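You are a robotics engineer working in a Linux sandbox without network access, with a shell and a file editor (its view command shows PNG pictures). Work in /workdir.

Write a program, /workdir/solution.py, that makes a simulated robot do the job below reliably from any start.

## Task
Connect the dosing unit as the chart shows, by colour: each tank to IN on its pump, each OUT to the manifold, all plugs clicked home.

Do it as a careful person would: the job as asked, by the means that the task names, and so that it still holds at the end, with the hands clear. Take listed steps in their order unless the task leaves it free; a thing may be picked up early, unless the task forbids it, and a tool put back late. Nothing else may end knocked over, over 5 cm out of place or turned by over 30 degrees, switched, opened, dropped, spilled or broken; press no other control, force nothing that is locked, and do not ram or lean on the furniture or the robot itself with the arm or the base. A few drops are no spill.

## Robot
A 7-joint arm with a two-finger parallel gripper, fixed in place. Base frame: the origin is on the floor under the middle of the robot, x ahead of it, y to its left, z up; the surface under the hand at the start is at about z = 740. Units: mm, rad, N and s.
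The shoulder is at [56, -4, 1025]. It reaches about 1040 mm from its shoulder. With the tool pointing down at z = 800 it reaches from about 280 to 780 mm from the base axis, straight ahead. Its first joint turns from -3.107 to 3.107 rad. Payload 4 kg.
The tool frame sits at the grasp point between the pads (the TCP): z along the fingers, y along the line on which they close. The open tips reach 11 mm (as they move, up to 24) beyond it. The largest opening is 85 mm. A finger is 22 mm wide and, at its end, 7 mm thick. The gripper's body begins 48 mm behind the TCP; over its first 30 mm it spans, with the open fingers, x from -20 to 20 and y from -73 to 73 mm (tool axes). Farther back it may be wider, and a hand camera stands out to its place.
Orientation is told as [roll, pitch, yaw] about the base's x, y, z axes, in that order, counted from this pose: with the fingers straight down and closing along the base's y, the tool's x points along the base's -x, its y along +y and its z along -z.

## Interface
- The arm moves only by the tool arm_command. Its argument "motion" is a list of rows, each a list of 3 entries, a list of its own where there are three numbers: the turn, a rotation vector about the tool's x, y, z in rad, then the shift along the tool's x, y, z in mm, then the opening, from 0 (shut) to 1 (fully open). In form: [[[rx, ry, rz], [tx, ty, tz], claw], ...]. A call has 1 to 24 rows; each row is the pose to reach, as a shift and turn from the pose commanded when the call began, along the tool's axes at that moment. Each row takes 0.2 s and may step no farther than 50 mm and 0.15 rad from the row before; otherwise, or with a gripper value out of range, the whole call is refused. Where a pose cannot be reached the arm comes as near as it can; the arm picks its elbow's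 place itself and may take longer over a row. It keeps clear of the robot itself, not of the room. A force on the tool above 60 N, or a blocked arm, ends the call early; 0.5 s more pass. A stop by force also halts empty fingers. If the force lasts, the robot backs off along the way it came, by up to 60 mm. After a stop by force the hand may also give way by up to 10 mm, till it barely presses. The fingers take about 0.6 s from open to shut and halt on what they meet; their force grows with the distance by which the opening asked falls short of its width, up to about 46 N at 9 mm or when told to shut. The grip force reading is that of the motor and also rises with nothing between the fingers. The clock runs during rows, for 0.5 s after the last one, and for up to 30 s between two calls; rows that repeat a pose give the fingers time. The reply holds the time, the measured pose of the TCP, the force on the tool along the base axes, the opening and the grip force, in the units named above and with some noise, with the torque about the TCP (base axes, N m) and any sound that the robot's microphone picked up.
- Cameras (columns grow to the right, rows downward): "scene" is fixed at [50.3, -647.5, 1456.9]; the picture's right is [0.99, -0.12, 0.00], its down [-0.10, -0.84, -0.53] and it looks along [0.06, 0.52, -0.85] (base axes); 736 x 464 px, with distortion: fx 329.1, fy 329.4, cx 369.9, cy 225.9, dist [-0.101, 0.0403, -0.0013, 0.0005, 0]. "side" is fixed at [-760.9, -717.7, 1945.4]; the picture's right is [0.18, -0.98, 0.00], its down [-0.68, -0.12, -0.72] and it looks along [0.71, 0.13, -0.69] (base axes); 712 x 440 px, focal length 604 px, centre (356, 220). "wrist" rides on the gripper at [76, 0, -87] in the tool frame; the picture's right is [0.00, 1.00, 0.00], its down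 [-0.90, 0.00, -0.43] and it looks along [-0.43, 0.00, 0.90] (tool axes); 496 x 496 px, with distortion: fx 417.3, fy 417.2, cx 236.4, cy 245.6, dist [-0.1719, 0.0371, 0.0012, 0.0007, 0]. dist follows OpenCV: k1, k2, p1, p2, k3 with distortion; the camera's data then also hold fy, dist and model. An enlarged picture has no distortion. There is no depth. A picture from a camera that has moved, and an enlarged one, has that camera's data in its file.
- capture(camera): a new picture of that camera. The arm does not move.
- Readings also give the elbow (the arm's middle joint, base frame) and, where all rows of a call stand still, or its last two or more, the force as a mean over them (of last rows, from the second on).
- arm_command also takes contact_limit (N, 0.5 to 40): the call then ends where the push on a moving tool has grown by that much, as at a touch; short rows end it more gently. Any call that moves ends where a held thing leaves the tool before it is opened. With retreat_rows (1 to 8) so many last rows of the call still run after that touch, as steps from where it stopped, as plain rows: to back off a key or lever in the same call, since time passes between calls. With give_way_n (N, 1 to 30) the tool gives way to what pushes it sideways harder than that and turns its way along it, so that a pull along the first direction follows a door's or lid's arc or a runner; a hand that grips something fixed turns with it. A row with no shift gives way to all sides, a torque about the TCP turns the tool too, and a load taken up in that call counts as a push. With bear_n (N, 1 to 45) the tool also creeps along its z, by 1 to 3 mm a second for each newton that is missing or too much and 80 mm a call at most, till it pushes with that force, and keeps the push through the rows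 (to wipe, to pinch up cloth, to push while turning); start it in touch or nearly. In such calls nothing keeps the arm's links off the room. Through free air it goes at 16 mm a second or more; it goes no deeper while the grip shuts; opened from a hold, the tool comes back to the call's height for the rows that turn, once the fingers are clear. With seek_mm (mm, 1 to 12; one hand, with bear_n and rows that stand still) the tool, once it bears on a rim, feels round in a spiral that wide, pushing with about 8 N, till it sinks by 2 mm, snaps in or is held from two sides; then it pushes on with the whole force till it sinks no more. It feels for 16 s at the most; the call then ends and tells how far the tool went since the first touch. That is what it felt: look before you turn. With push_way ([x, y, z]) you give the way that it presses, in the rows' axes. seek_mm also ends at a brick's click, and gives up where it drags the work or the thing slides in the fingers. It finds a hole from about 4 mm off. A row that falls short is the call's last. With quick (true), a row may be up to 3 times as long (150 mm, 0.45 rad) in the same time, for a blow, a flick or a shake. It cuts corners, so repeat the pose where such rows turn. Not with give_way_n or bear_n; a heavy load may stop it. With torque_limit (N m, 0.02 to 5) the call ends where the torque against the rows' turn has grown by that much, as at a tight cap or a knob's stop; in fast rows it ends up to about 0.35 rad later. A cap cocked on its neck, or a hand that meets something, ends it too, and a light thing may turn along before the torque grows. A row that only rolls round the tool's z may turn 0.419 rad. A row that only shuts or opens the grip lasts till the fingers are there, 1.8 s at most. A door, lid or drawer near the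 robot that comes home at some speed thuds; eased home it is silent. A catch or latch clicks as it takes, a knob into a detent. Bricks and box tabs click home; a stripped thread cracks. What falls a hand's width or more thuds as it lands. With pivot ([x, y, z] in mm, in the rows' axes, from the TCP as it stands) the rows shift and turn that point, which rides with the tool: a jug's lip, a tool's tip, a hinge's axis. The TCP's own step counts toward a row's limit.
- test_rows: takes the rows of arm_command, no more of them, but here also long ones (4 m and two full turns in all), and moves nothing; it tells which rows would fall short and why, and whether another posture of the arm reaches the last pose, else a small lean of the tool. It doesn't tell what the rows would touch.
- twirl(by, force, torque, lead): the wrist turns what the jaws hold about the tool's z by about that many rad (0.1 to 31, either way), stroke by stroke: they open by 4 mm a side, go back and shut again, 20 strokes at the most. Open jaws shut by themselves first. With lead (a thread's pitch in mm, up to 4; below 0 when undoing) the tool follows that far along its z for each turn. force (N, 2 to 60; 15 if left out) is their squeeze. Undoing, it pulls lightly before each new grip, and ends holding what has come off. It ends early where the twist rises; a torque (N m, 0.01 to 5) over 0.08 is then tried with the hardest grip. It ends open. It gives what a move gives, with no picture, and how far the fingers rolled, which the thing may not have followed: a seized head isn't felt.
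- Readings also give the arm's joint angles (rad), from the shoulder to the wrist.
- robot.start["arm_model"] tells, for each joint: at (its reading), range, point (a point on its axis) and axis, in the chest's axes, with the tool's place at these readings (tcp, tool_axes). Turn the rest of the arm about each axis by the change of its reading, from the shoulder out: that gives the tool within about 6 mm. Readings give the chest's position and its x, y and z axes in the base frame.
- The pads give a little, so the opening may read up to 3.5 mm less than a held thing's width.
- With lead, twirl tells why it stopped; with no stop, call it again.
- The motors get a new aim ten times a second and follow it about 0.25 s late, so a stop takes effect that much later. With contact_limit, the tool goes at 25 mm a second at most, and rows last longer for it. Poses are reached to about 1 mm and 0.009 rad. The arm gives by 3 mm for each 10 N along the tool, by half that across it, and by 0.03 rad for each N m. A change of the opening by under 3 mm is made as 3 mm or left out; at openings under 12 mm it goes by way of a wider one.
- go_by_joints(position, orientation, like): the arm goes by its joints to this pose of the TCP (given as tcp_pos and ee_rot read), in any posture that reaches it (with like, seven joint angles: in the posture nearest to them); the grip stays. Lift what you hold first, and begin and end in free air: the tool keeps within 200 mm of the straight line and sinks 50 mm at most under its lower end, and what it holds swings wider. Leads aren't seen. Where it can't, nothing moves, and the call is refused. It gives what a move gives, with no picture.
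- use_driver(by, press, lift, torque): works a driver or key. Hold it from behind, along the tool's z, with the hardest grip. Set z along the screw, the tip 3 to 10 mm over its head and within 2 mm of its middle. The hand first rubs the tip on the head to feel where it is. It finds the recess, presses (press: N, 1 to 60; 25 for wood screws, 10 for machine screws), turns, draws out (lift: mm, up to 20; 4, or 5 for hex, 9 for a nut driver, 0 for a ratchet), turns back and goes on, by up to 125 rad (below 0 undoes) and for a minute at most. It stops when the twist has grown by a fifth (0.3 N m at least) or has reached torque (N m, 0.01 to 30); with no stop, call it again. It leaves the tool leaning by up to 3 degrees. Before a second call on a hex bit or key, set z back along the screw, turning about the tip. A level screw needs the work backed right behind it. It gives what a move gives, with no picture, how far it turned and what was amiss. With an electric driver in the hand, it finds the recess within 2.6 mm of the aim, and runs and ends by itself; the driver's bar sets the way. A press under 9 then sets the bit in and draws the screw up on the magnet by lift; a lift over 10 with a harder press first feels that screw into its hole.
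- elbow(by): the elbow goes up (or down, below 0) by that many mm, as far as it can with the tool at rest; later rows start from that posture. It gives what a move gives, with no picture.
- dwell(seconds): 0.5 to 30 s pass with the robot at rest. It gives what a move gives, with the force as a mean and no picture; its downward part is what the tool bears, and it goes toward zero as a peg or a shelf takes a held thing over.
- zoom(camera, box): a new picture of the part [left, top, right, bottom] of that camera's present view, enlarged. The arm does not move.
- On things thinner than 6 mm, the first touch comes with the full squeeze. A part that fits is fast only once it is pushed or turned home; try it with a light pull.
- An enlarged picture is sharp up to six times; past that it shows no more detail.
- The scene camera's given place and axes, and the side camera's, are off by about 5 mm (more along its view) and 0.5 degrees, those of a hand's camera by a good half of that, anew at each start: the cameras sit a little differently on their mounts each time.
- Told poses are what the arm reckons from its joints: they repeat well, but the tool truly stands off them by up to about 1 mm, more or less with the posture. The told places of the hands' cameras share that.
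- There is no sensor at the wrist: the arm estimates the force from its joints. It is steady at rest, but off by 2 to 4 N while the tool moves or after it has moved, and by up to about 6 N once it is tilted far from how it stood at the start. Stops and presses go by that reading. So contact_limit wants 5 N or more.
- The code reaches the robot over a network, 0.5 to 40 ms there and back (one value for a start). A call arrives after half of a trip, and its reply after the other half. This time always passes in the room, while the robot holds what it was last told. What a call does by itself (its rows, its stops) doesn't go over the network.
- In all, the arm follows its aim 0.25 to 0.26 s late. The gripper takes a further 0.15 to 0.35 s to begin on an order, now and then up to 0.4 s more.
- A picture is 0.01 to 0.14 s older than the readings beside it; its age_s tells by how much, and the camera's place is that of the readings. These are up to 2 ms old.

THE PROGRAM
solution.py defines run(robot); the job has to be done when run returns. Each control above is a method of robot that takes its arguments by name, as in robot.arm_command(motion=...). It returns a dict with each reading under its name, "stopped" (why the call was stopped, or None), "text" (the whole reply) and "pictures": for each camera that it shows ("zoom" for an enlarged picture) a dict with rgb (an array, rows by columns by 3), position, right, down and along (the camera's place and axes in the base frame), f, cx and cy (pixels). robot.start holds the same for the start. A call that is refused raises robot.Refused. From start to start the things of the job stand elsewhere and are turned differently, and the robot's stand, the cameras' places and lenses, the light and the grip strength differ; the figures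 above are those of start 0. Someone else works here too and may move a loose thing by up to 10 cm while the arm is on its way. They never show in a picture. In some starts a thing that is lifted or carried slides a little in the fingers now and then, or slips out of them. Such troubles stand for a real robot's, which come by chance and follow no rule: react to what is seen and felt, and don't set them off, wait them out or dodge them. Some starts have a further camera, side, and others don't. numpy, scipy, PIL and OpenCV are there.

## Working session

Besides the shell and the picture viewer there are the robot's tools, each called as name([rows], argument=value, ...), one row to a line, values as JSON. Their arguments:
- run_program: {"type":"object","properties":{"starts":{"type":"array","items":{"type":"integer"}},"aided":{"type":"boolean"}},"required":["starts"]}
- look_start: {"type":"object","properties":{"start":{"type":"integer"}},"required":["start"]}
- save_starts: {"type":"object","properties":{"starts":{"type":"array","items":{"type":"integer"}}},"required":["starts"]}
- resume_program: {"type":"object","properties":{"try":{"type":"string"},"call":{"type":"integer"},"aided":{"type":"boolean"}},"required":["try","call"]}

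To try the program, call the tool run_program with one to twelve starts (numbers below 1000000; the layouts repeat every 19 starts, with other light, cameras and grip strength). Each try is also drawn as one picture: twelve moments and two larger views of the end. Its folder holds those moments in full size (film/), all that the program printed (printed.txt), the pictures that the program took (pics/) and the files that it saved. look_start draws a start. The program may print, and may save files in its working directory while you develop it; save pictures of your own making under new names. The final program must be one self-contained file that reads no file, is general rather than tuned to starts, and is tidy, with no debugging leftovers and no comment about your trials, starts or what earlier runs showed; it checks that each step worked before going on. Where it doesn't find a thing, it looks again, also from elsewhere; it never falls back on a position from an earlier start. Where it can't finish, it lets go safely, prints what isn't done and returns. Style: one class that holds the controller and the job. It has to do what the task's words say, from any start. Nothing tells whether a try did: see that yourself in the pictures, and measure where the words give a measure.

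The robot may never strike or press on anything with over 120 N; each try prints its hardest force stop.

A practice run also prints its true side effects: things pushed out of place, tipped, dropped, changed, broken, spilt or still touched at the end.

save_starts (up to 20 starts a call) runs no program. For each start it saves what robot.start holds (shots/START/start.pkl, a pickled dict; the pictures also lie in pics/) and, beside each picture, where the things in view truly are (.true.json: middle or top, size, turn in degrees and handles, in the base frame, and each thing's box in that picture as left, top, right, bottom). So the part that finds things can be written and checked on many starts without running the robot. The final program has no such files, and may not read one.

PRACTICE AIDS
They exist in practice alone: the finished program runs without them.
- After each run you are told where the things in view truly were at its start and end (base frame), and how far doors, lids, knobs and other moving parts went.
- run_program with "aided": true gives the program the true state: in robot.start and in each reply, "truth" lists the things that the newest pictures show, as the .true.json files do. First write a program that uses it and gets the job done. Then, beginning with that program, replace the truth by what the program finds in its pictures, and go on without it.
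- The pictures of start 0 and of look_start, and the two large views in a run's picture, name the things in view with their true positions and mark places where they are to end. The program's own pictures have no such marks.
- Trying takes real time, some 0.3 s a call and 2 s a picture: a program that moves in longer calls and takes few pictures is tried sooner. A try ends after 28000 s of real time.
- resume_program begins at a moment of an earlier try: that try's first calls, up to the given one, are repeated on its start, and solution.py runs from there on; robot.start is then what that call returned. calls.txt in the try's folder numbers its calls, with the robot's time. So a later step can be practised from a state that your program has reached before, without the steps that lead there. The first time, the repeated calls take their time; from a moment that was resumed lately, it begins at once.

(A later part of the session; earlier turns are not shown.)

```bash
cd /workdir && cat src/d_see.py
```

```text
    # ------------------------------------------------------------------ finding plugs and hoses

    def shows(self, picture, points):
        """Whether the points lie in a picture that was taken with open fingers, clear of them."""
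        height, width = picture["any"].shape
        column, row = np.moveaxis(self.project(picture, points), -1, 0)
        behind_finger = ((np.abs(column - picture["cx"]) > 0.26 * picture["f"])
                         & (row > picture["cy"] + 0.1 * picture["f"]))
        return (column > 2) & (column < width - 3) & (row > 2) & (row < height - 15) & ~behind_finger

    def map_points(self):
        rows, columns = np.indices(MAP_SHAPE)
        local = np.dstack([np.dstack([columns, rows]) * MAP_CELL + MAP_CORNER,
                           np.full(MAP_SHAPE, BARREL_RADIUS)])
        return local @ self.unit_axes.T + np.append(self.origin, self.bench)

    def map_cells(self, points):
        return (self.to_unit(points)[..., :2] - MAP_CORNER) / MAP_CELL

    def edge_steps(self, picture, colour, edges, outward, margin):
        """How much the colour drops across edge points; under another hose a point counts less."""
        inside = self.project(picture, edges - margin * outward)
        own = sample(picture["tint"][colour], inside)
        beyond = sample(picture["tint"][colour], self.project(picture, edges + margin * outward))
        return own - beyond + 0.4 * (sample(picture["any"], inside) - own)

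    def sight_frame(self, picture, centres, axes):
        """For plugs in a picture: the cosine between axis and line of sight, the way across the
        plug, the way from its axis to the side that faces the camera, and its axis as seen."""
        sight = unit(centres - self.camera(picture)[0])
        side = unit(np.cross(axes, sight))
        return ((axes * sight).sum(1)[:, None, None], side[:, None], np.cross(axes, side)[:, None],
                np.cross(sight, side)[:, None])

    def outline_match(self, picture, colour, centres, axes, margin):
        """How well barrels of these poses match a picture: colour inside, none outside."""
        slant, side, top, ahead = self.sight_frame(picture, centres, axes)
        centres, axes = centres[:, None], axes[:, None]
        lengths = np.linspace(-0.8, 0.8, 6)[:, None] * BARREL_HALF
        across = np.array([-0.85, -0.75, -0.45, 0.0, 0.45, 0.75, 0.85])[:, None]
        bulge = np.sqrt(1 - across ** 2)
        edges, outward, weights = [], [], []
        for sign in (-1, 1):
            edges += [centres + lengths * axes + sign * BARREL_RADIUS * side,
                      centres + sign * BARREL_HALF * axes
                      + BARREL_RADIUS * (across * side + sign * np.sign(slant) * bulge * top)]
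            outward += [sign * side + 0 * lengths,
                        unit(np.abs(slant) * across * side + sign * bulge * ahead)]
            hidden = (sign * slant[:, 0] < -0.25) & (np.abs(across.T) < 0.7)
            weights += [np.ones((len(centres), len(lengths))), np.where(hidden, 0.0, 0.8)]
        edges, outward, weights = (np.concatenate(v, 1) for v in (edges, outward, weights))
        return (self.edge_steps(picture, colour, edges, outward, margin) * weights).sum(1) / weights.sum(1)

    def rear_match(self, picture, colour, centres, axes, margin, front=True):
        """How well plugs of these poses match a close picture from behind: at the foot of the
        collar, the end of the hose and, with front, the barrel's far rim."""
        slant, side, top, ahead = self.sight_frame(picture, centres, axes)
        arcs = [(-BARREL_HALF, COLLAR_RADIUS, -1, np.linspace(-1.45, 1.45, 13)),
                (-BARREL_HALF - COLLAR_LENGTH, HOSE_RADIUS, 1, np.linspace(-0.9, 0.9, 7)),
                (BARREL_HALF - 0.5, BARREL_RADIUS - 0.1, 1, np.linspace(-0.8, 0.8, 9))]
        edges, outward = [], []
        for length, radius, sign, angles in arcs[:2 + front]:
            across, bulge = np.sin(angles)[:, None], np.cos(angles)[:, None]
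            edges.append((centres + length * axes)[:, None] + radius * (across * side + bulge * top))
            outward.append(sign * unit(slant * across * side + bulge * ahead))
        return self.edge_steps(picture, colour, np.concatenate(edges, 1), np.concatenate(outward, 1),
                               margin).mean(1)

    @staticmethod
    def maximise(score, start, spread, rounds=9, count=160):
        """Random search that narrows in on the best values. The score function gets rows of values
        and how far the search is (0 to 1)."""
        random = np.random.default_rng(0)
        middle, shape = np.array(start, float), np.diag(np.square(spread, dtype=float))
        for progress in np.linspace(0, 1, rounds):
            trials = np.vstack([middle, random.multivariate_normal(middle, shape, count)])
            best = trials[np.argsort(-score(trials, progress))[:count // 8]]
            shape = 0.7 * (best - middle).T @ (best - middle) / len(best) + 0.15 * shape
            middle = best.mean(0)
        return middle

    def fit_plug(self, plug, pictures, reach):
        """The plug's pose that best fits the pictures. From one picture it is taken to lie flat;
        two also give its height and pitch. Its score is that of the worse picture."""
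        free = float(len(pictures) > 1)

        def matches(values, margin):
            axes = heading(values[:, 3], values[:, 4])
            return np.array([self.outline_match(picture, plug.colour, values[:, :3], axes, margin)
                             for picture in pictures])

        values = self.maximise(
            lambda v, progress: (matches(v, 2.4 - 1.4 * progress).mean(0) - 0.3 * v[:, 4] ** 2
                                 - 0.05 * np.maximum(0, self.bench + BARREL_RADIUS - 2 - v[:, 2])),
            [*plug.centre, plug.yaw, 0.0], [reach, reach, 4 * free, 0.15, 0.1 * free], rounds=10)
        return replace(plug, centre=values[:3], axis=heading(values[3], values[4]),
                       score=matches(values[None], 3.0).min())

    def find_plugs(self, picture):
        """The loose plugs that a picture from above shows whole."""
        points = self.map_points()
        pixels, shown = self.project(picture, points).astype(np.float32), self.shows(picture, points)
        seated = np.array([self.on_bench(picture, s.place - BARREL_HALF * self.inward)
                           for s in self.sockets if s.filled]).reshape(-1, 3)
        shifts = np.array([(x, y, 0) for x in range(-8, 9, 2) for y in range(-8, 9, 2)], float)
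        yaws = np.tile(np.arange(18) * np.pi / 18, len(shifts))
        shifts = np.repeat(shifts, 18, axis=0)
        plugs = []
        for colour, tint in enumerate(picture["tint"]):
            thick = cv2.GaussianBlur(cv2.remap(tint, pixels, None, cv2.INTER_LINEAR), (0, 0), 5 / MAP_CELL)
            for spot in points[shown & (thick > 0.45) & (thick == cv2.dilate(thick, np.ones((7, 7))))]:
                match = self.outline_match(picture, colour, spot + shifts, heading(yaws), 2.2)
                best = match.argmax()
                if match[best] < 0.36:
                    continue
                plug = self.fit_plug(Plug(colour, spot + shifts[best], heading(yaws[best])), [picture], 1.5)
                around = plug.centre + 36 * heading(plug.yaw + np.array([-0.3, 0.3, np.pi - 0.3, np.pi + 0.3]))
                necks = plug.centre + np.array([along * plug.axis + across * np.cross(UP, plug.axis)
                                                for along in (-19, 19) for across in (-7, -3.5, 0, 3.5, 7)])
                if (plug.score > 0.55 and self.shows(picture, around).all()
                        and sample(tint, self.project(picture, necks)).mean() < 0.29
                        and (np.linalg.norm(seated - plug.centre, axis=1) > 14).all()
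                        and self.to_unit(plug.centre)[1] > 4):
                    plugs.append(self.point_forward(picture, plug))
        return self.distinct(sorted(plugs, key=lambda plug: -plug.score))

    @staticmethod
    def distinct(plugs):
        """The plugs without those that repeat an earlier one."""
        return [plug for i, plug in enumerate(plugs)
                if all(np.linalg.norm(plug.centre - other.centre) > 13 or other.colour != plug.colour
                       for other in plugs[:i])]

    def on_bench(self, picture, point, height=BARREL_RADIUS):
        """Where a raised point seems to lie in a picture, were it this high over the bench."""
        eye = self.camera(picture)[0]
        return eye + (point - eye) * (self.bench + height - eye[2]) / (point[2] - eye[2])

    def point_forward(self, picture, plug):
        """Turns a found barrel so that its hose is behind it."""
        def hose_behind(option):
            root = option.tail - np.outer([1.5, 2.5, 3.5], option.axis)
            return (self.trace(picture, option, 12)[-1][2].max()
                    + 6 * sample(picture["tint"][plug.colour], self.project(picture, root)).mean())

        return max(plug, replace(plug, axis=-plug.axis), key=hose_behind)

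    def trace(self, picture, plug, steps):
        """Beam search along a plug's hose. For each step it gives the places, headings and scores
        of the best tracks, and for each track the one of the step before that it goes on from."""
        turns = np.linspace(-0.32, 0.32, 11)
        places = (self.on_bench(picture, plug.tail, HOSE_RADIUS + 1)
                  + np.outer([-2, 0, 2], np.cross(UP, plug.axis)))
        yaws, scores, bends = np.full(3, plug.yaw + np.pi), np.zeros(3), np.zeros(3)
        layers = [(places, yaws, scores, np.arange(3))]
        for _ in range(steps):
            parents = np.repeat(np.arange(len(yaws)), len(turns))
            change = np.tile(turns, len(yaws))
            yaws = yaws[parents] + change
            places = places[parents] + TRACE_STEP * heading(yaws)
            probes = places[:, None] + heading(yaws + np.pi / 2)[:, None] * [[-1.6], [0], [1.6]]
            pixels = self.project(picture, probes)
            own = sample(picture["tint"][plug.colour], pixels).mean(1)
            other = sample(picture["any"], pixels).mean(1) - own
            gain = np.minimum(2.8 * own + 1.6 * other - 1.0, 0.6 + 0.6 * own)
            gain = np.where(self.shows(picture, places), gain, -0.1)
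            scores = scores[parents] + gain - 3 * change ** 2 - 4 * (change - bends[parents]) ** 2
            order = np.argsort(-scores)[:1500]
            cells = np.round(np.column_stack([places[order, :2] / 2.5, yaws[order] / 0.13]))
            keep = order[np.sort(np.unique(cells @ [1e8, 1e4, 1], return_index=True)[1])[:260]]
            places, yaws, scores, bends = places[keep], yaws[keep], scores[keep], change[keep]
            layers.append((places, yaws, scores, parents[keep]))
        return layers

    @staticmethod
    def track(layers, index=None):
        """The points of one track of a beam search, by default the best one."""
        index = layers[-1][2].argmax() if index is None else index
        points = []
        for places, _, _, parents in reversed(layers):
            points.append(places[index])
            index = parents[index]
        return np.array(points[::-1])

    def seated_plug(self, socket):
        return Plug(socket.colour, socket.place - BARREL_HALF * self.inward, self.inward)

    def joins(self, picture, plug, ends):
        """For each end that the plug's hose can be followed to: (score, plug, end, hose)."""
        layers = self.trace(picture, plug, int(HOSE_LENGTH / TRACE_STEP) + 8)
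        found = []
        for end in ends:
            other = self.seated_plug(end) if isinstance(end, Socket) else end
            tail = self.on_bench(picture, other.tail, HOSE_RADIUS + 1)
            best = (-np.inf, 0, 0)
            for step in range(len(layers) - 20, len(layers)):
                places, yaws, scores, _ = layers[step]
                total = (scores - (np.linalg.norm(places - tail, axis=1) / 3) ** 2
                         - 6 * wrap(yaws - other.yaw) ** 2) / step
                total -= ((step * TRACE_STEP - HOSE_LENGTH) / 70) ** 2
                best = max(best, (total.max(), step, total.argmax()))
            if best[0] > 0.25:
                found.append((best[0], plug, end, self.track(layers[:best[1] + 1], best[2])))
        return found

    def tie(self, plug, end, hose, picture):
        """Notes a plug's hose, where other hoses cover it, and the plug or socket at its end."""
        pixels = self.project(picture, hose)
        covered = hose[sample(picture["any"], pixels) > sample(picture["tint"][plug.colour], pixels) + 0.3]
        plug.mate, plug.hose, plug.covered = end, hose, covered
        if isinstance(end, Plug):
            end.mate, end.hose, end.covered = plug, hose[::-1], covered

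    def open_ends(self, plugs):
        """The plugs, and the sockets of half connected hoses, whose other end is not known yet."""
        return ([s for s in self.sockets if s.filled and not s.partner.filled and all(p.mate is not s for p in plugs)]
                + [plug for plug in plugs if plug.mate is None])

    def pair_up(self, plugs, pictures):
        """Pairs the ends between which a hose can be followed."""
        ends = self.open_ends(plugs)
        found = [(*join, picture) for plug in plugs for picture in pictures if self.shows(picture, plug.tail)
                 for join in self.joins(picture, plug, [e for e in ends if e is not plug and e.colour == plug.colour])]
        for _, plug, end, hose, picture in sorted(found, key=lambda join: -join[0]):
            if {plug, end} <= set(self.open_ends(plugs)):
                self.tie(plug, end, hose, picture)

    def pair_rest(self, plugs, pictures):
        """Follows the hoses from the ends that are left. Where no plug was found at the far end of
        one, it adds a plug there."""
        traces = []
        for end in self.open_ends(plugs):
            start = self.seated_plug(end) if isinstance(end, Socket) else end
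            for picture in pictures:
                if self.shows(picture, start.tail):
                    layers = self.trace(picture, start, int(HOSE_LENGTH / TRACE_STEP))
                    traces.append((layers[-1][2].max(), end, self.track(layers)[::-1], picture))
        for _, end, hose, picture in sorted(traces, key=lambda trace: -trace[0]):
            if end in self.open_ends(plugs):
                axis = unit(hose[0] - hose[4])
                guess = Plug(end.colour, hose[0] + (BARREL_HALF + COLLAR_LENGTH) * axis + 4 * UP, axis)
                near = [p for p in plugs if p.colour == end.colour and p.mate is None and p is not end
                        and np.linalg.norm(p.centre - guess.centre) < 120]
                plugs += [] if near else [guess]
                self.tie(min(near or [guess], key=lambda p: np.linalg.norm(p.centre - guess.centre)), end, hose, picture)

    def look_down(self, target, distance, high=0.1):
        """A picture from as nearly straight above the target as the arm can take."""
        return self.look_at(target, [(2 * abs(side) + 4 * slope + 6 * (1 - share), self.facing + side,
                                      slope, share * distance, high)
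                                     for side in (0, -0.3, 0.3, -0.7, 0.7)
                                     for slope in (0.0, 0.12, 0.24, 0.36, 0.5, 0.65, 0.8)
                                     for share in (1, 0.9, 0.8)])

    def survey(self, enough, first=None):
        """Views the bench from one place after another till enough of the loose plugs are seen.
        It begins over a given point, else where plugs are expected. Gives the plugs and pictures."""
        stations = [self.from_unit(self.middle + offset, 170, 0) for offset in (-450, -225, 0, 225, 450)]
        spares = [self.from_unit(self.middle + offset, out, 0)
                  for offset, out in ((-110, 240), (-340, 240), (-520, 110), (110, 240), (340, 240), (520, 110))]
        if first is not None:
            first = self.from_unit(self.to_unit(first)[0], 170, 0)
            stations = [first] + sorted(stations + spares, key=lambda s: np.linalg.norm(s - first))[:5]
        else:
            here = self.to_unit(self.pose()[0])[0]
            wanted = {cdist([place], stations).argmin() for place in self.expected}
            order = sorted(range(len(stations)), reverse=bool(here > self.middle))
            stations = [stations[i] for i in sorted(order, key=lambda i: i not in wanted)]
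            stations += [spares[i] for i in np.random.default_rng(len(self.setbacks)).permutation(6)[:2]]
        sightings, plugs, pictures = [], [], []
        for station in stations:
            try:
                picture = self.look_down(station, 500, 0.2)
            except Trouble:
                continue
            pictures.append(picture)
            eye = self.camera(picture)[0]
            sightings += [(np.linalg.norm(plug.centre[:2] - eye[:2]), plug) for plug in self.find_plugs(picture)]
            plugs = [replace(plug) for plug in
                     self.distinct([plug for _, plug in sorted(sightings, key=lambda seen: seen[0])])]
            self.pair_up(plugs, pictures)
            if enough(plugs):
                break
        self.pair_rest(plugs, pictures)
        if first is None:
            self.expected = [plug.hose.mean(0) for plug in plugs]
        return plugs, pictures

    def inspect(self, plug):
        """Looks at a plug from straight above; gives it anew, the other plugs and the picture. A plug
        that is not seen again is looked for anew once; after that it is taken to be hidden."""
        picture = self.look_down(plug.centre, 330)
        plugs = self.find_plugs(picture)
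        same = min((p for p in plugs if p.colour == plug.colour and p.axis @ plug.axis > 0.7),
                   key=lambda p: np.linalg.norm(p.centre - plug.centre), default=None)
        if same is None or np.linalg.norm(same.centre - plug.centre) > 30:
            if plug.score > 0 and not self.reluctance(plug.centre):
                self.setbacks.append(plug.centre)
                raise Trouble("a plug is no longer where it was seen")
            same = replace(plug, score=0.0)
        return (replace(plug, centre=same.centre, axis=same.axis, score=same.score),
                [other for other in plugs if other is not same], picture)

    def present_camera(self):
        place, axes = self.pose()
        return dict(self.lens, position=place + axes @ self.mount,
                    **{name: axes @ way for name, way in self.camera_axes.items()})

    def zoom_on(self, point, reach):
        """An enlarged picture of what lies within reach of a point."""
        camera = self.present_camera()
        half = self.lens["f"] * reach / np.linalg.norm(point - camera["position"])
        middle = np.clip(self.project(camera, point), half, self.picture_size - half)
        return self.look([int(edge) for edge in (*(middle - half), *(middle + half))])

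    def seat_gap(self, socket):
        """How far the plug in a socket stands out from its home; None where none is seen. The
        camera has to look from behind the plug."""
        picture = self.zoom_on(socket.place - 28 * self.inward, 32)
        gaps = np.arange(-2.0, NIPPLE_LENGTH, 0.2)
        centres = socket.place - np.outer(BARREL_HALF + gaps, self.inward)
        axes = np.tile(self.inward, (len(gaps), 1))
        match = np.max([self.rear_match(picture, socket.colour, centres + shift * self.unit_axes[:, 0],
                                        axes, 0.8, front=False) for shift in np.arange(-1.5, 1.6, 0.5)], axis=0)
        return float(np.median(gaps[match > match.max() - 0.08])) if match.max() > 0.4 else None
```

```bash
cd /workdir && cat src/e_job.py
```

```text
    # ------------------------------------------------------------------ taking hold

    def grip_at(self, point, yaw, lean, width):
        """The grip whose lowest finger edge is at the bench, or level with a raised point's
        underside."""
        axes = hand_axes(yaw, lean)
        corner = np.append(point[:2], max(point[2] - GRIP_LOW, self.bench + 0.7))
        opening = BARREL_OPENING if width > 2 * HOSE_RADIUS else HOSE_OPENING
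        place = corner - axes @ [FINGER_HALF * np.sign(lean), 0, self.tip_length(width)]
        return Grip(place, axes, opening, width)

    def plug_grip(self, plug):
        """The grip with which a plug can be put in."""
        return self.grip_at(plug.centre - GRIP_BACK * heading(plug.yaw), plug.yaw, LEAN, 2 * BARREL_RADIUS)

    def crowding(self, grip, colour, picture, others):
        """The area, in square mm, that hoses and other plugs take of the fingers' way. Hoses of other
        colours count between the fingers too, as they may be raised and get caught there."""
        tip = self.tip_length(grip.width)
        gaps = np.arange(grip.width / 2 + 3, grip.opening / 2 + FINGER_THICKNESS + 2, 1.5)
        shape = np.array([(x, side * y, tip) for x in np.arange(-15, 15.1, 1.5) for y in gaps for side in (-1, 1)])
        points = shape @ grip.axes.T + grip.place
        points = points[points[:, 2] < points[:, 2].min() + 12] * [1, 1, 0] + (self.bench + 5) * UP
        taken = sample(picture["any"], self.project(picture, points)) > 0.45
        for other in others:
            offsets = (points - other.centre)[:, :2]
            along = np.clip(offsets @ other.axis[:2], -BARREL_HALF - COLLAR_LENGTH, BARREL_HALF + NIPPLE_LENGTH)
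            taken |= np.linalg.norm(offsets - np.outer(along, other.axis[:2]), axis=1) < COLLAR_RADIUS
        shape = np.array([(x, y, tip - back) for x in (-FINGER_HALF, 0, FINGER_HALF)
                          for y in np.linspace(-1, 1, 15) * (grip.opening / 2 + 3) for back in range(0, 41, 5)])
        foreign = np.delete(picture["tint"], colour, axis=0).max(0)
        caught = sample(foreign, self.project(picture, shape @ grip.axes.T + grip.place)) > 0.45
        return (taken.sum() + caught.sum()) * 1.5 ** 2

    def crossed_at(self, plug, picture, steps=20):
        """How far behind a plug's tip the last hose lies that crosses over it or over the first
        part of its own hose; 0 if none does."""
        front = plug.centre + np.outer(np.arange(BARREL_HALF + NIPPLE_LENGTH, -24, -TRACE_STEP), plug.axis)
        pixels = self.project(picture, np.vstack([front, self.track(self.trace(picture, plug, steps))]))
        foreign = np.delete(picture["tint"], plug.colour, axis=0).max(0)
        over = sample(cv2.dilate(foreign, np.ones((2, 2))), pixels) > 0.5
        over &= sample(picture["tint"][plug.colour], pixels) < 0.4
        return TRACE_STEP * (np.flatnonzero(over).max(initial=-1) + 1)

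    def hand_fits(self, place, axes, opening):
        return self.clearance(self.hand_points(opening) @ axes.T + place) > 4

    def take_hold(self, grip, leeway):
        """Lowers the open fingers till they touch, at most leeway too high, and shuts them."""
        self.slide(grip.place + 12 * UP, grip.axes, step=6, contact_limit=10)
        for _ in range(2):
            self.slide(grip.place - 4 * UP, grip.axes, step=1.5, contact_limit=7)
            rest = self.pose()[0][2] - grip.place[2]
            if rest < 2.5:
                break
        if rest > leeway:
            raise Trouble("the fingers came down on something")
        self.slide(grip.place + (rest + 1.0) * UP, grip.axes)
        width = self.set_opening(0.0)
        if not grip.width - 3.5 < width < grip.width + 1.5:
            raise Trouble(f"the fingers shut to {width:.1f} mm instead of {grip.width:.0f} mm")

    def let_go(self, opening):
        """Opens the fingers and draws them back along their own line."""
        self.set_opening(opening)
        place, axes = self.aim
        self.slide(place - 35 * axes[:, 2] + 10 * UP, step=12)

    def lift_clear(self):
        """Raises the fingers over all hoses."""
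        place = self.aim[0]
        if place[2] < self.bench + 110:
            self.slide(np.append(place[:2], self.bench + 115), step=20)

    def put_down(self):
        """After a setback: lays down what the fingers may hold, and lifts the hand."""
        self.aim = place, axes = self.pose()
        if self.opening == 0:
            _, out, height = self.to_unit(place + axes[:, 2] * self.tip_length(2 * BARREL_RADIUS))
            if self.state["grip_width"] > 3 and height > 15:
                self.slide(place + self.unit_axes[:, 1] * max(0.0, 90 - out), step=5, contact_limit=15)
                self.slide(self.aim[0] - (height - 9) * UP, step=5, contact_limit=8)
            self.let_go(max(self.state["grip_width"] + 7, HOSE_OPENING))
        self.shed()
        self.lift_clear()

    # ------------------------------------------------------------------ putting a plug in

    def held_at(self, grip, plug):
        """A plug's middle and axis in the tool frame of a grip."""
        return grip.axes.T @ (plug.centre - grip.place), grip.axes.T @ heading(plug.yaw)

    def pose_for(self, held, socket, out, up=0.0):
        """The hand's pose that holds the plug on the socket's axis, so far out from home and up."""
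        centre, axis = held
        lean = np.clip(np.arctan2(axis[2], -axis[0]), LEAN - 0.12, LEAN + 0.15)
        axes = hand_axes(self.facing, lean)
        tip = centre + (BARREL_HALF + NIPPLE_LENGTH) * axis
        return socket.place + (NIPPLE_LENGTH - out) * self.inward + up * UP - axes @ tip, axes

    def transfer(self, plug, socket, pinned):
        """The hand's poses from a plug on the bench to just before its socket. A plug that lies
        under a hose is first drawn out backward."""
        grip = self.plug_grip(plug)
        held = self.held_at(grip, plug)
        freed = grip.place + 3 * UP - heading(plug.yaw) * (35.0 if pinned else 0.0)
        lifted = (freed + (CARRY_HEIGHT - BARREL_RADIUS) * UP
                  + self.unit_axes[:, 1] * max(0.0, 70 - self.to_unit(plug.centre)[1]))
        return [(freed, grip.axes), (lifted, grip.axes),
                self.pose_for(held, socket, 60, CARRY_HEIGHT - SOCKET_HEIGHT), self.pose_for(held, socket, 42, 31)]

    def route(self, plug, socket, pinned=False):
        """The planned way that takes a plug from the bench into its socket, or None."""
        grip = self.plug_grip(plug)
        if not self.hand_fits(grip.place, grip.axes, grip.opening):
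            return None
        return self.plan([(grip.place + APPROACH_HEIGHT * UP, grip.axes), *self.transfer(plug, socket, pinned),
                          self.pose_for(self.held_at(grip, plug), socket, 0)], pull=0.05)

    def carry(self, poses):
        """Takes what is held through the poses."""
        found = self.plan([self.aim] + poses, first=self.joints())
        if found is None:
            raise Trouble("found no way for the arm")
        self.follow(found[2], 8.0)

    def measure_held(self, held, colour):
        """Finds from a close picture how the plug lies in the fingers."""
        self.settle()
        place, axes = self.pose()
        centre, axis = place + axes @ held[0], axes @ held[1]
        picture = self.zoom_on(centre - 4 * axis, 32)
        side = axes[:, 1]
        top = np.cross(axis, side)

        def poses(values):
            return (centre + values[:, :3] @ [axis, top, side],
                    unit(axis + values[:, 3:] @ [top, side]))

        def score(values, progress):
            return (self.rear_match(picture, colour, *poses(values), 1.5 - 1.1 * progress)
                    - ((values / [40, 60, 12, 3, 0.3]) ** 2).sum(1))

        fits = np.array([self.maximise(score, [0, rise, 0, pitch, 0], [3, 2.5, 0.5, 0.08, 0.01], rounds=12)
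                         for rise, pitch in ((0, 0), (-5, 0), (5, 0), (0, -0.2), (0, 0.2))])
        best = fits[[score(fits, 1.0).argmax()]]
        if score(best, 0.7)[0] < 0.4:
            raise Trouble("the plug is not seen in the fingers")
        if best[0, 0] < -6 or abs(best[0, 3]) > 0.22:
            raise Trouble("the plug has slid too far in the fingers")
        centre, axis = poses(best)
        return axes.T @ (centre[0] - place), axes.T @ axis[0]

    def push(self, nose, home):
        """Pushes the plug straight on, ever harder and rocking it a little about its nose, till it
        clicks. Home is the hand's pose at the click. Gives how far the plug still stands out."""
        target, axes = home[0] + home[1] @ nose, home[1]
        heard, zero, trim = len(self.sounds), np.array(self.state["force"]), np.zeros(3)
        rocking = [ROCKING * [np.sin(a), 0, np.cos(a)] @ self.unit_axes.T for a in np.arange(8) * np.pi / 4]

        def out():
            place, facing = self.pose()
            return (target - place - facing @ nose) @ self.inward

        def pose(depth, force, tilt=np.zeros(3)):
            facing = cv2.Rodrigues(tilt)[0] @ axes
            return self.loaded((target - depth * self.inward - facing @ nose, facing), nose, force)

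        self.drive([pose(depth, np.zeros(3)) for depth in np.linspace(out(), NIPPLE_LENGTH / 2, 8)])
        for force in PUSH_FORCES:
            depth, load = max(out() - 1, -2), force * self.inward + trim
            self.drive([pose(depth, load, tilt) for tilt in rocking] + [pose(depth, load)] * 3)
            if "snap" in " ".join(self.sounds[heard:]) or (force > 12 and out() > NIPPLE_LENGTH - 3):
                break
            felt = self.state["force"] - zero
            trim += 0.5 * (felt - (felt @ self.inward) * self.inward)
        self.drive([pose(out(), share * load) for share in (0.75, 0.5, 0.25, 0.0)])
        return out()

    def insert(self, nominal, socket):
        """Brings the held plug into the socket, trying beside the aim if it meets the rim."""
        for miss in ((0, 0), (0, 0), (0, 2), (0, -2), (2, 0), (-2, 0)):
            held = self.measure_held(nominal, socket.colour)
            place, axes = self.pose_for(held, socket, 0)
            place = place + self.unit_axes[:, [0, 2]] @ miss
            self.slide(place - (NIPPLE_LENGTH + 16) * self.inward, axes, step=10)
            self.slide(place - (NIPPLE_LENGTH + 5) * self.inward, axes, step=4)
            nose = held[0] + (BARREL_HALF + 0.7 * NIPPLE_LENGTH) * held[1]
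            if self.push(nose, (place, axes)) < NIPPLE_LENGTH - 3:
                return
            self.slide(self.aim[0] - 16 * self.inward, step=4)
            self.slide(*self.pose_for(held, socket, 42, 31), step=10)
        raise Trouble(f"the plug would not go into {socket}")

    def connect(self, plug, socket, picture, route):
        """Takes a plug from the bench and puts it into the socket."""
        _, joints, way = route
        self.setbacks.append(plug.centre)
        self.set_opening(BARREL_OPENING)
        self.travel(*way[0][0], joints[0])
        self.settle()
        seen = self.fit_plug(plug, [picture, self.look()], 2.5)
        if seen.score < 0.5 or np.linalg.norm((seen.centre - plug.centre)[:2]) > 8:
            raise Trouble("a plug is no longer where it was seen")
        grip = self.plug_grip(seen)
        self.slide(grip.place + 50 * UP, grip.axes)
        self.take_hold(grip, 3.5)
        freed, *poses = self.transfer(seen, socket, self.crossed_at(plug, picture) > 0)
        self.slide(self.aim[0] + freed[0] - grip.place, step=10)
        self.carry(poses)
        self.doubtful.append(socket)
        self.insert(self.held_at(grip, seen), socket)
        self.let_go(BARREL_OPENING + 3)
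        self.settle()
        gap = self.seat_gap(socket)
        self.lift_clear()
        if gap is not None and gap < SEAT_TOLERANCE:
            socket.filled = socket.home = True
            self.doubtful.remove(socket)
            self.setbacks.clear()

    def press_home(self, socket, gap):
        """Takes a plug that is not quite home by its collar and presses on the back of its barrel."""
        axes = hand_axes(self.facing, LEAN)
        corner = np.array([-FINGER_HALF, 0, self.tip_length(2 * COLLAR_RADIUS)])
        place = socket.place - (2 * BARREL_HALF + gap + 2) * self.inward + UP - axes @ corner
        found = self.plan([(place - 70 * axes[:, 2], axes), (place, axes), (place + 12 * self.inward, axes)],
                          pull=0.05)
        if found is None:
            raise Trouble(f"{socket} is out of reach")
        self.set_opening(BARREL_OPENING)
        self.travel(place - 70 * axes[:, 2], axes, found[1][0])
        self.slide(place, axes, step=5, contact_limit=10)
        if self.set_opening(0.0) > 2 * COLLAR_RADIUS - 4:
            self.push(corner + axes.T @ self.inward * (2 * BARREL_HALF + 0.7 * NIPPLE_LENGTH),
                      (place + (gap + 2) * self.inward, axes))
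        self.let_go(BARREL_OPENING)
        self.lift_clear()

    def check_socket(self):
        """Looks at the nearest doubtful socket: is a plug in it, and home? If it is not, presses it."""
        here = self.to_unit(self.pose()[0])[0]
        socket = min(self.doubtful, key=lambda s: abs(self.to_unit(s.place)[0] - here))
        socket.filled = True
        gap = self.seat_gap(socket) if self.faces(socket) else None
        for turned, steep in ((0.0, 0.75), (0.3, 0.55), (-0.3, 0.9)):
            if gap is None:
                with suppress(Trouble):
                    self.look_at(socket.place, [(3 * abs(side - turned) + 3 * abs(slope - steep) + distance / 500,
                                                 self.facing + side, slope, distance, 0.05)
                                                for side in (0, -0.3, 0.3) for slope in (0.55, 0.75, 0.9)
                                                for distance in (230, 270)])
                    gap = self.seat_gap(socket)
        socket.filled, socket.home = gap is not None, gap is not None and gap < SEAT_TOLERANCE
        if socket.filled and not socket.home and socket.presses < 4:
            socket.presses += 1
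            self.press_home(socket, gap)
        else:
            self.doubtful = [other for other in self.doubtful if other is not socket]

    def faces(self, socket):
        """Whether the camera now has a good close view of a plug in this socket."""
        camera = self.present_camera()
        sight = socket.place - 30 * self.inward - camera["position"]
        return (self.opening == FULL_OPENING and np.linalg.norm(sight) < 300
                and 0.45 < unit(sight) @ self.inward < 0.85 and abs(unit(sight) @ camera["right"]) < 0.24
                and abs(unit(sight) @ camera["down"]) < 0.35)
```

```bash
cd /workdir && cat src/f_lay.py src/g_job.py src/z_run.py
```

```text
    # ------------------------------------------------------------------ moving hoses on the bench

    @staticmethod
    def outline(plug):
        """Points along a plug, its hose, and the loose plug at its other end."""
        ends = [end for end in (plug, plug.mate) if isinstance(end, Plug)]
        return np.vstack([end.centre + np.outer(np.arange(-24, 29, 4), end.axis) for end in ends] + [plug.hose])

    @staticmethod
    def laid_out(link, centres, yaws):
        """Points along resting hoses for a link, whose inner plugs have these places and headings."""
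        return centres[..., None, :] + np.einsum("...ij,kj->...ki", turn(2, yaws), resting_hose(
            np.arange(-50, HOSE_LENGTH + 51, 15), link.side)[0])

    def free_room(self, plug, link, pictures):
        """A map of the distance to the nearest other hose, or to the ground under an earlier link."""
        points = self.map_points()
        taken, nearest = np.zeros(MAP_SHAPE, np.uint8), np.full(MAP_SHAPE, np.inf)
        for picture in pictures:
            away = np.linalg.norm((points - self.camera(picture)[0])[..., :2], axis=-1)
            better = self.shows(picture, points) & (away < nearest)
            nearest[better] = away[better]
            taken[better] = sample(picture["any"], self.project(picture, points[better])) > 0.45
        for cell in self.map_cells(self.outline(plug)):
            cv2.circle(taken, np.round(cell).astype(int).tolist(), int(12 / MAP_CELL), 0, -1)
        taken[self.under_arcs(points, link)] = 1
        return cv2.distanceTransform(1 - taken, cv2.DIST_L2, 5) * MAP_CELL

    def under_arcs(self, points, before=None):
        """Whether the points lie between the unit and a hose that is connected, or that will be
        before the given link is."""
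        along, out, _ = np.moveaxis(self.to_unit(points), -1, 0)
        inside = np.zeros(along.shape, bool)
        for i, link in enumerate(self.links):
            if link.ends_in == 2 or before in self.links[i + 1:]:
                a, b = self.to_unit(np.array([link.inner.place, link.outer.place]))[:, 0]
                bulge = 0.42 * np.sqrt(max(HOSE_LENGTH ** 2 - (b - a) ** 2, 1.0))
                inside |= np.hypot((2 * along - a - b) / (b - a), np.maximum(0, out - 38) / bulge) < 1
        return inside

    def on_table(self, points):
        """How far inside the bench's edges, and the unit's face, the points lie."""
        along, out, _ = np.moveaxis(self.to_unit(points), -1, 0)
        return np.minimum(self.middle + BENCH_BEYOND - np.abs(along - self.middle),
                          np.minimum(out, BENCH_DEPTH - out))

    def out_of_lane(self, points, link):
        """How far the farthest of the points (last but one axis) lies outside a link's lane."""
        along, out, _ = np.moveaxis(self.to_unit(points), -1, 0)
        along = link.side * (along - self.middle)
        across = along + np.tan(LANE_SLANT) * (out - 105)
        return np.max([link.lane[0] - across, across - link.lane[1], 10 - along, 0 * along], axis=(0, -1))

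    def cramped(self, centres, yaws):
        """A cost for plugs that lie where the leaning hand comes near the limits of its reach."""
        wrists = centres + (self.lengths[2] + 24) * heading(yaws + np.pi, np.pi / 2 - LEAN)
        span = np.linalg.norm(wrists - self.shoulder, axis=-1)
        return (np.maximum(0, 300 - span) + np.maximum(0, span + 70 - self.lengths[:2].sum())) / 15

    def reluctance(self, points):
        """A cost for points near which something has been tried in vain."""
        return sum(0.8 * (np.linalg.norm((points - place)[..., :2], axis=-1) < 14) for place in self.setbacks)

    def pose_grid(self, alongs, outs, turns):
        """All combinations of places on the bench and headings, as points and yaws."""
        along, out, yaw = (grid.ravel() for grid in np.meshgrid(alongs, outs, self.facing + np.radians(turns)))
        return (np.column_stack([along, out, np.full(len(out), BARREL_RADIUS)]) @ self.unit_axes.T
                + np.append(self.origin, self.bench)), yaw

    def best_spots(self, socket, centres, yaws, cost):
        """The few best of these plug poses that differ and from which the socket can be reached."""
        cost = cost + self.cramped(centres, yaws) + self.reluctance(centres)
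        spots = []
        for i in np.argsort(cost)[:300]:
            spot = Plug(socket.colour, centres[i], heading(yaws[i]), -cost[i])
            if (all(np.linalg.norm(spot.centre - s.centre) > 25 or abs(spot.yaw - s.yaw) > 0.3 for s in spots)
                    and self.route(spot, socket)):
                spots.append(spot)
                if len(spots) == 5:
                    break
        return spots

    def berth_spots(self, link, room):
        """Poses for the inner plug of a link's hose, with room for the whole hose in its berth."""
        along, out, _ = self.to_unit(link.berth.centre)
        centres, yaws = self.pose_grid(along + np.arange(-60, 61, 10), out + np.arange(-30, 31, 10),
                                       -link.side * np.arange(5, 56, 10))
        shapes = self.laid_out(link, centres, yaws)
        gaps = sample(room, self.map_cells(shapes))
        reach = np.abs(self.to_unit(shapes)[..., 0] - self.middle).max(1)
        cost = (np.maximum(0, 36 - gaps.min(1)) / 10 + (gaps < 10).sum(1) / 4
                + np.maximum(0, 35 - self.on_table(shapes).min(1)) / 5
                + np.maximum(0, reach + 100 - self.middle - BENCH_BEYOND) / 10 + self.out_of_lane(shapes, link) / 15
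                + np.linalg.norm(centres - link.berth.centre, axis=1) / 60 + np.abs(wrap(yaws - link.berth.yaw)))
        return self.best_spots(link.inner, centres, yaws, cost)

    def loose_end_spots(self, plug, socket, room):
        """Poses for a plug whose hose is plugged in at the other end. The hose springs back toward
        its resting shape, so they lie near that end."""
        anchor = self.to_unit(plug.mate.place)[0]
        side = np.sign(self.to_unit(socket.place)[0] - anchor)
        centres, yaws = self.pose_grid(anchor + side * np.arange(60, 301, 10), np.arange(60, 271, 10),
                                       -side * np.arange(-15, 91, 15))
        line = centres[:, None] + heading(yaws)[:, None] * [[-30], [-12], [0], [20]]
        gaps = (sample(room, self.map_cells(line)) + [12, 0, 4, 14]).min(1)
        rest = self.from_unit(anchor + side * HOSE_WIDTH, 50, BARREL_RADIUS)
        stretch = np.linalg.norm(centres - rest, axis=1)
        cost = (np.maximum(0, 50 - gaps) / 12 + np.maximum(0, 27 - gaps) / 2 + np.maximum(0, stretch - 130) / 25
                + np.linalg.norm(centres - plug.centre, axis=1) / 200
                + (wrap(self.facing - yaws) * side - stretch / 200) ** 2)
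        return self.best_spots(socket, centres, yaws, cost)

    def spare_grips(self, holds, colour, others, picture):
        """Grips at the holds (drawback, point, heading, width) as (cost, hold, grip), the best first."""
        grips = []
        for hold in holds:
            drawback, point, yaw, width = hold
            if self.on_table(point) < 12 or sample(picture["tint"][colour], self.project(picture, point[None])) < 0.4:
                continue
            for facing in (yaw, yaw + np.pi):
                for lean in (0.0, 0.35, -0.35):
                    grip = self.grip_at(point, facing, lean, width)
                    if (self.hand_fits(grip.place, grip.axes, grip.opening)
                            and np.isfinite(self.postures(grip.place, grip.axes)[1]).any()):
                        crowding = min(self.crowding(grip, colour, picture, others), 60)
                        grips.append((drawback + abs(lean) + 0.1 * abs(wrap(facing - self.facing))
                                      + 1.5 * self.under_arcs(point) + self.reluctance(point)
                                      + crowding / (24 if width > BARREL_RADIUS else 12), hold, grip))
        return sorted(grips, key=lambda option: option[0])[:25]

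    @staticmethod
    def hose_hold(hose, index, drawback):
        """A hold on a traced hose, heading toward the plug that the trace began at."""
        way = hose[index - 2] - hose[index + 2]
        return drawback, hose[index], np.arctan2(way[1], way[0]), 2 * HOSE_RADIUS

    def drags(self, plug, spots, others, picture):
        """Ways to move the second plug of a link to one of the spots, holding its barrel or its hose, as
        (cost, point, grip, poses). From under another hose it is first drawn out backward; a loop
        in its own hose is unwound."""
        hose = self.track(self.trace(picture, plug, 40))
        crossing = self.crossed_at(plug, picture, 30)
        side, bent = np.sign((plug.mate.partner.place - plug.mate.place) @ self.unit_axes[:, 0]), -bend(plug.hose)
        holds = [(0.0, plug.centre + shift * plug.axis, plug.yaw, 2 * BARREL_RADIUS) for shift in (-9, -3, 3, 9)]
        holds += [self.hose_hold(hose, i, 0.6 + i / 7) for i in range(3, len(hose) - 2)]
        for cost, (_, point, yaw, _), grip in self.spare_grips(holds, plug.colour, others, picture):
            behind = np.linalg.norm(point - plug.centre - (BARREL_HALF + NIPPLE_LENGTH) * plug.axis)
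            trapped = behind < crossing + 10
            freed = grip.place + 3 * UP - (0 if trapped or not crossing else crossing + 15) * heading(yaw)
            for spot in spots:
                angle = wrap(spot.yaw - plug.yaw)
                if abs(bent + angle - np.pi * side) > np.pi:
                    angle = np.clip(np.pi * side - bent, -2.2, 2.2)
                swivel = turn(2, angle)
                drop, axes = spot.centre + swivel @ (grip.place - plug.centre), swivel @ grip.axes
                if cdist([freed, drop], [self.seated_plug(plug.mate).tail]).max() < HOSE_LENGTH - behind:
                    yield (cost - spot.score + 4 * trapped, point, grip,
                           [(freed, grip.axes), (freed + 45 * UP, grip.axes), (drop + 45 * UP, axes), (drop, axes)])

    def lifts(self, plug, link, spots, others, picture):
        """Ways to lift a loose hose by its middle, so that both plugs hang, and to lay it down with
        this plug on one of the spots; as (cost, point, grip, poses). The hand comes down on an arc
        round the plugs, which keeps the hose stretched."""
        hose, middle = plug.hose, len(plug.hose) // 2
        holds = [self.hose_hold(hose, i, abs(i - middle) / 5) for i in range(3, len(hose) - 3)]
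        ahead = (plug.centre + plug.mate.centre) / 2 - hose[middle]
        buried = self.under_arcs(self.outline(plug)).any()
        for cost, (_, point, yaw, _), grip in self.spare_grips(holds, plug.colour, others, picture):
            offset = (np.linalg.norm(hose - point, axis=1).argmin() - middle) * TRACE_STEP
            (resting,), (resting_yaw,) = resting_hose(HOSE_LENGTH / 2 + np.clip([offset], -70, 70), link.side)
            hang = HANGING_LENGTH + abs(offset)
            first = grip.place + (20 * UP - 70 * unit(ahead) if buried else 0.1 * ahead + 0.35 * hang * UP)
            top = grip.place + (0.0 if buried else 0.6) * ahead + (hang + 60) * UP
            for spot in spots:
                swivel = turn(2, wrap(spot.yaw + resting_yaw - yaw))
                drop = (spot.centre + turn(2, spot.yaw) @ resting) * [1, 1, 0] + swivel @ (grip.place - point * [1, 1, 0])
                way = [drop + reach * HANGING_LENGTH * spot.axis + height * hang * UP
                       for reach, height in ((1.04, 1.25), (0.98, 0.98), (0.55, 0.84), (0.17, 0.5))]
                yield (cost - spot.score, point, grip,
                       [(first, grip.axes), self.stretched(top, grip.axes),
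                        *(self.stretched(place, swivel @ grip.axes) for place in way), (drop, swivel @ grip.axes)])

    def shift(self, options):
        """Carries out the best feasible one of the ways to move a hose. One that is laid out lengthwise
        is slid to and fro at the end, which lets it take its resting shape."""
        for _, point, grip, poses in sorted(options, key=lambda option: option[0])[:80]:
            drop, axes = poses[-1]
            poses = [(grip.place + APPROACH_HEIGHT * UP, grip.axes), *poses[:-1], (drop + 15 * UP, axes)]
            found = self.hand_fits(drop, axes, grip.opening) and self.plan(poses, pull=0.05)
            if found and all(self.hand_fits(*pose, grip.opening) for pose, _ in found[2]):
                break
        else:
            raise Trouble("found no way to move a hose")
        self.setbacks.append(point)
        self.set_opening(grip.opening)
        self.travel(*poses[0], found[1][0])
        self.slide(grip.place + 50 * UP, grip.axes)
        self.take_hold(grip, 8.0)
        raised = (self.aim[0][2] - grip.place[2]) * UP
        for place, facing in poses[1:3]:
            self.pull(place + raised, facing)
        self.carry(poses[3:4])
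        self.settle(2.0)
        self.carry(poses[4:])
        stroke = 22 * unit((poses[-2][0] - drop) * [1, 1, 0])
        for share in (-1, 1, -1, 1, 0) if stroke.any() else ():
            self.slide(poses[-1][0] + share * stroke, step=12)
        self.slide(drop + raised, step=2, contact_limit=7)
        self.let_go(grip.opening)
        self.lift_clear()

    # ------------------------------------------------------------------ the job

    def plan_links(self):
        """Orders the links from the middle of the unit outward and gives each hose a lane on the
        bench, beyond those before it. So no plug comes to lie under a connected hose."""
        def offset(socket):
            return self.to_unit(socket.place)[0] - self.middle

        pairs = [(s, s.partner) for s in self.sockets if s.role in ("IN", "OUT")]
        for inner, outer in sorted(pairs, key=lambda pair: abs(offset(pair[0]) + offset(pair[1]))):
            side = np.sign(offset(outer))
            rank = sum(link.side == side for link in self.links)
            begin = FIRST_LANE + rank * LANE_WIDTH
            place = self.from_unit(self.middle + side * (begin + 20), 105 if rank else 80, BARREL_RADIUS)
            lane = (begin if rank else -np.inf, begin + LANE_WIDTH if rank < len(COLOURS) - 1 else np.inf)
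            self.links.append(Link(inner, outer, side, lane,
                                   Plug(inner.colour, place, heading(self.facing - side * LANE_SLANT))))

    @staticmethod
    def inner_end(plug, link):
        """The plug of a loose hose from which it bends toward the link's side."""
        return plug if link.side * bend(plug.hose[15:-15]) > 0 else plug.mate

    def is_berthed(self, plug, link):
        """Whether a loose hose lies ready for a link; the more often it was tried, the less exactly."""
        outline = self.outline(plug)
        return (plug.colour == link.inner.colour and self.out_of_lane(outline, link) < 25 + 20 * link.moves
                and self.on_table(outline).min() > -70
                and (link.moves > 2 or not self.under_arcs(outline, link).any()))

    def next_move(self, hoses, links):
        """The first move, as (hose, link), of the best way to get the hoses into their lanes; None if
        they are there. It avoids lifting a hose from under another or laying it on one, if need be
        by parking one in the wrong lane. A hose is given by one of its plugs."""
        def burden(lower, upper):
            points = lower.covered[cdist(lower.covered, self.outline(upper)).min(1) < 8]
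            return (np.linalg.norm(points - lower.hose[len(lower.hose) // 2], axis=1) < 80).any() * 4 + points.any() * 0.6

        homes = [next((k for k, link in enumerate(links) if self.is_berthed(hose, link)), -1) for hose in hoses]
        homes = [-1 if home in homes[:i] else home for i, home in enumerate(homes)]
        burdens = [[0 if upper is lower else burden(lower, upper) for upper in hoses] for lower in hoses]
        blocks = [[5 * (home < 0 and cdist(self.outline(hose), self.laid_out(link, link.berth.centre, link.berth.yaw)).min() < 25)
                   for hose, home in zip(hoses, homes)] for link in links]
        wanted = sum(min(sum(hose.colour == c for hose in hoses), sum(link.inner.colour == c for link in links))
                     for c in range(len(COLOURS)))
        queue, done = [(0.0, (-1,) * len(hoses), ())], set()
        while queue:
            cost, moved, first = heapq.heappop(queue)
            if moved in done:
                continue
            done.add(moved)
            lanes = [home if lane < 0 else lane for lane, home in zip(moved, homes)]
            if sum(lane >= 0 and links[lane].inner.colour == hose.colour for hose, lane in zip(hoses, lanes)) == wanted:
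                return (hoses[first[0]], links[first[1]]) if first else None
            for i, hose in enumerate(hoses):
                lying = [j for j, lane in enumerate(moved) if lane < 0 and j != i]
                effort = 1 + (sum(burdens[i][j] for j in lying) + 2 * self.reluctance(hose.hose.mean(0))
                              if moved[i] < 0 else 0)
                for k in set(range(len(links))) - set(lanes):
                    step = effort + sum(blocks[k][j] for j in lying) + np.linalg.norm(hose.centre - links[k].berth.centre) / 5000
                    heapq.heappush(queue, (cost + step, (*moved[:i], k, *moved[i + 1:]), first or (i, k)))
        return None

    def berth(self, plug, link, plugs, pictures):
        """Lays a loose hose into a link's lane."""
        plug = self.inner_end(plug, link)
        link.moves += plug.colour == link.inner.colour
        self.setbacks.append(plug.hose.mean(0))
        self.expected.append(link.berth.centre)
        spots = self.berth_spots(link, self.free_room(plug, link, pictures))
        from_middle = np.abs(np.linspace(-1, 1, len(plug.hose))) + (self.on_table(plug.hose) < 0)
        picture = self.look_down(plug.hose[from_middle.argmin()], 360)
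        self.shift(self.lifts(plug, link, spots, [p for p in plugs if p not in (plug, plug.mate)], picture))

    def can_take(self, plug, socket, others, picture, leeway=8):
        """The route by which a plug can be put in from where it lies, or None."""
        if (self.crowding(self.plug_grip(plug), plug.colour, picture, others) <= leeway and self.reluctance(plug.centre) < 1.5
                and plug.score > 0 and self.crossed_at(plug, picture) < 25):
            return self.route(plug, socket, self.crossed_at(plug, picture) > 0)
        return None

    def begin_link(self):
        """With no hose half connected: moves a hose to its lane or, once all lie there, puts in
        the first plug of the next link."""
        waiting = [link for link in self.links if link.ends_in == 0]
        plugs, pictures = self.survey(lambda seen: sum(p.hose is not None for p in seen) >= 2 * len(waiting))
        hoses = [plug for i, plug in enumerate(plugs) if isinstance(plug.mate, Plug) and plug.mate not in plugs[:i]]
        move = self.next_move(hoses, waiting)
        if move:
            return self.berth(*move, plugs, pictures)
        ready = [(hose, link) for link in waiting for hose in hoses if self.is_berthed(hose, link)]
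        if not ready:
            raise Trouble("found no plug to go on with")
        hose, link = ready[0]
        plug, others, picture = self.inspect(self.inner_end(hose, link))
        route = self.can_take(plug, link.inner, others, picture, 8 + 10 * link.moves)
        if route:
            return self.connect(plug, link.inner, picture, route)
        self.berth(hose, link, plugs, pictures)

    def finish_link(self, link):
        """Puts in the second plug of a link, or first moves it to where it can be taken."""
        filled = link.inner if link.inner.filled else link.outer
        socket = filled.partner
        plugs, pictures = self.survey(lambda seen: any(plug.mate is filled for plug in seen),
                                      0.6 * socket.place + 0.4 * filled.place)
        plug = next((plug for plug in plugs if plug.mate is filled), None)
        if plug is None:
            raise Trouble(f"lost sight of the hose from {filled}")
        plug, others, picture = self.inspect(plug)
        route = self.can_take(plug, socket, others, picture, 8 + 20 * link.drags)
        if route:
            return self.connect(plug, socket, picture, route)
        link.drags += 1
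        spots = self.loose_end_spots(plug, socket, self.free_room(plug, link, pictures + [picture]))
        self.shift(self.drags(plug, spots, others, picture))

    def advance(self):
        """Takes one step of the job; tells whether there was one left."""
        if any("pop" in sound for sound in self.sounds):
            self.sounds.clear()
            self.doubtful += [socket for socket in self.sockets if socket.filled]
        begun = [link for link in self.links if link.ends_in == 1]
        if self.doubtful:
            self.check_socket()
        elif begun:
            self.checked = False
            self.finish_link(begun[0])
        elif any(link.ends_in == 0 for link in self.links):
            self.checked = False
            self.begin_link()
        elif not self.checked:
            self.doubtful, self.checked = list(self.sockets), True
        else:
            return False
        return True

    def run(self):
        try:
            self.calibrate(self.find_sockets())
        except Trouble as trouble:
            print(f"Nothing is connected: {trouble}.")
            return
        self.plan_links()
        failures = 0
        for _ in range(MOST_STEPS):
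            try:
                if not self.advance():
                    break
                failures = 0
            except (Trouble, self.robot.Refused) as trouble:
                print(f"Trying again: {trouble}.")
                failures += 1
                with suppress(Trouble):
                    self.put_down()
                if failures == MOST_FAILURES:
                    break
        with suppress(Trouble):
            self.look_down(self.from_unit(self.middle, 150, 0), 500)
        missing = [str(socket) for socket in self.sockets if not socket.home]
        print(f"Not clicked home: {', '.join(missing)}." if missing else "All twelve plugs are home.")


def run(robot):
    DosingJob(robot).run()
```

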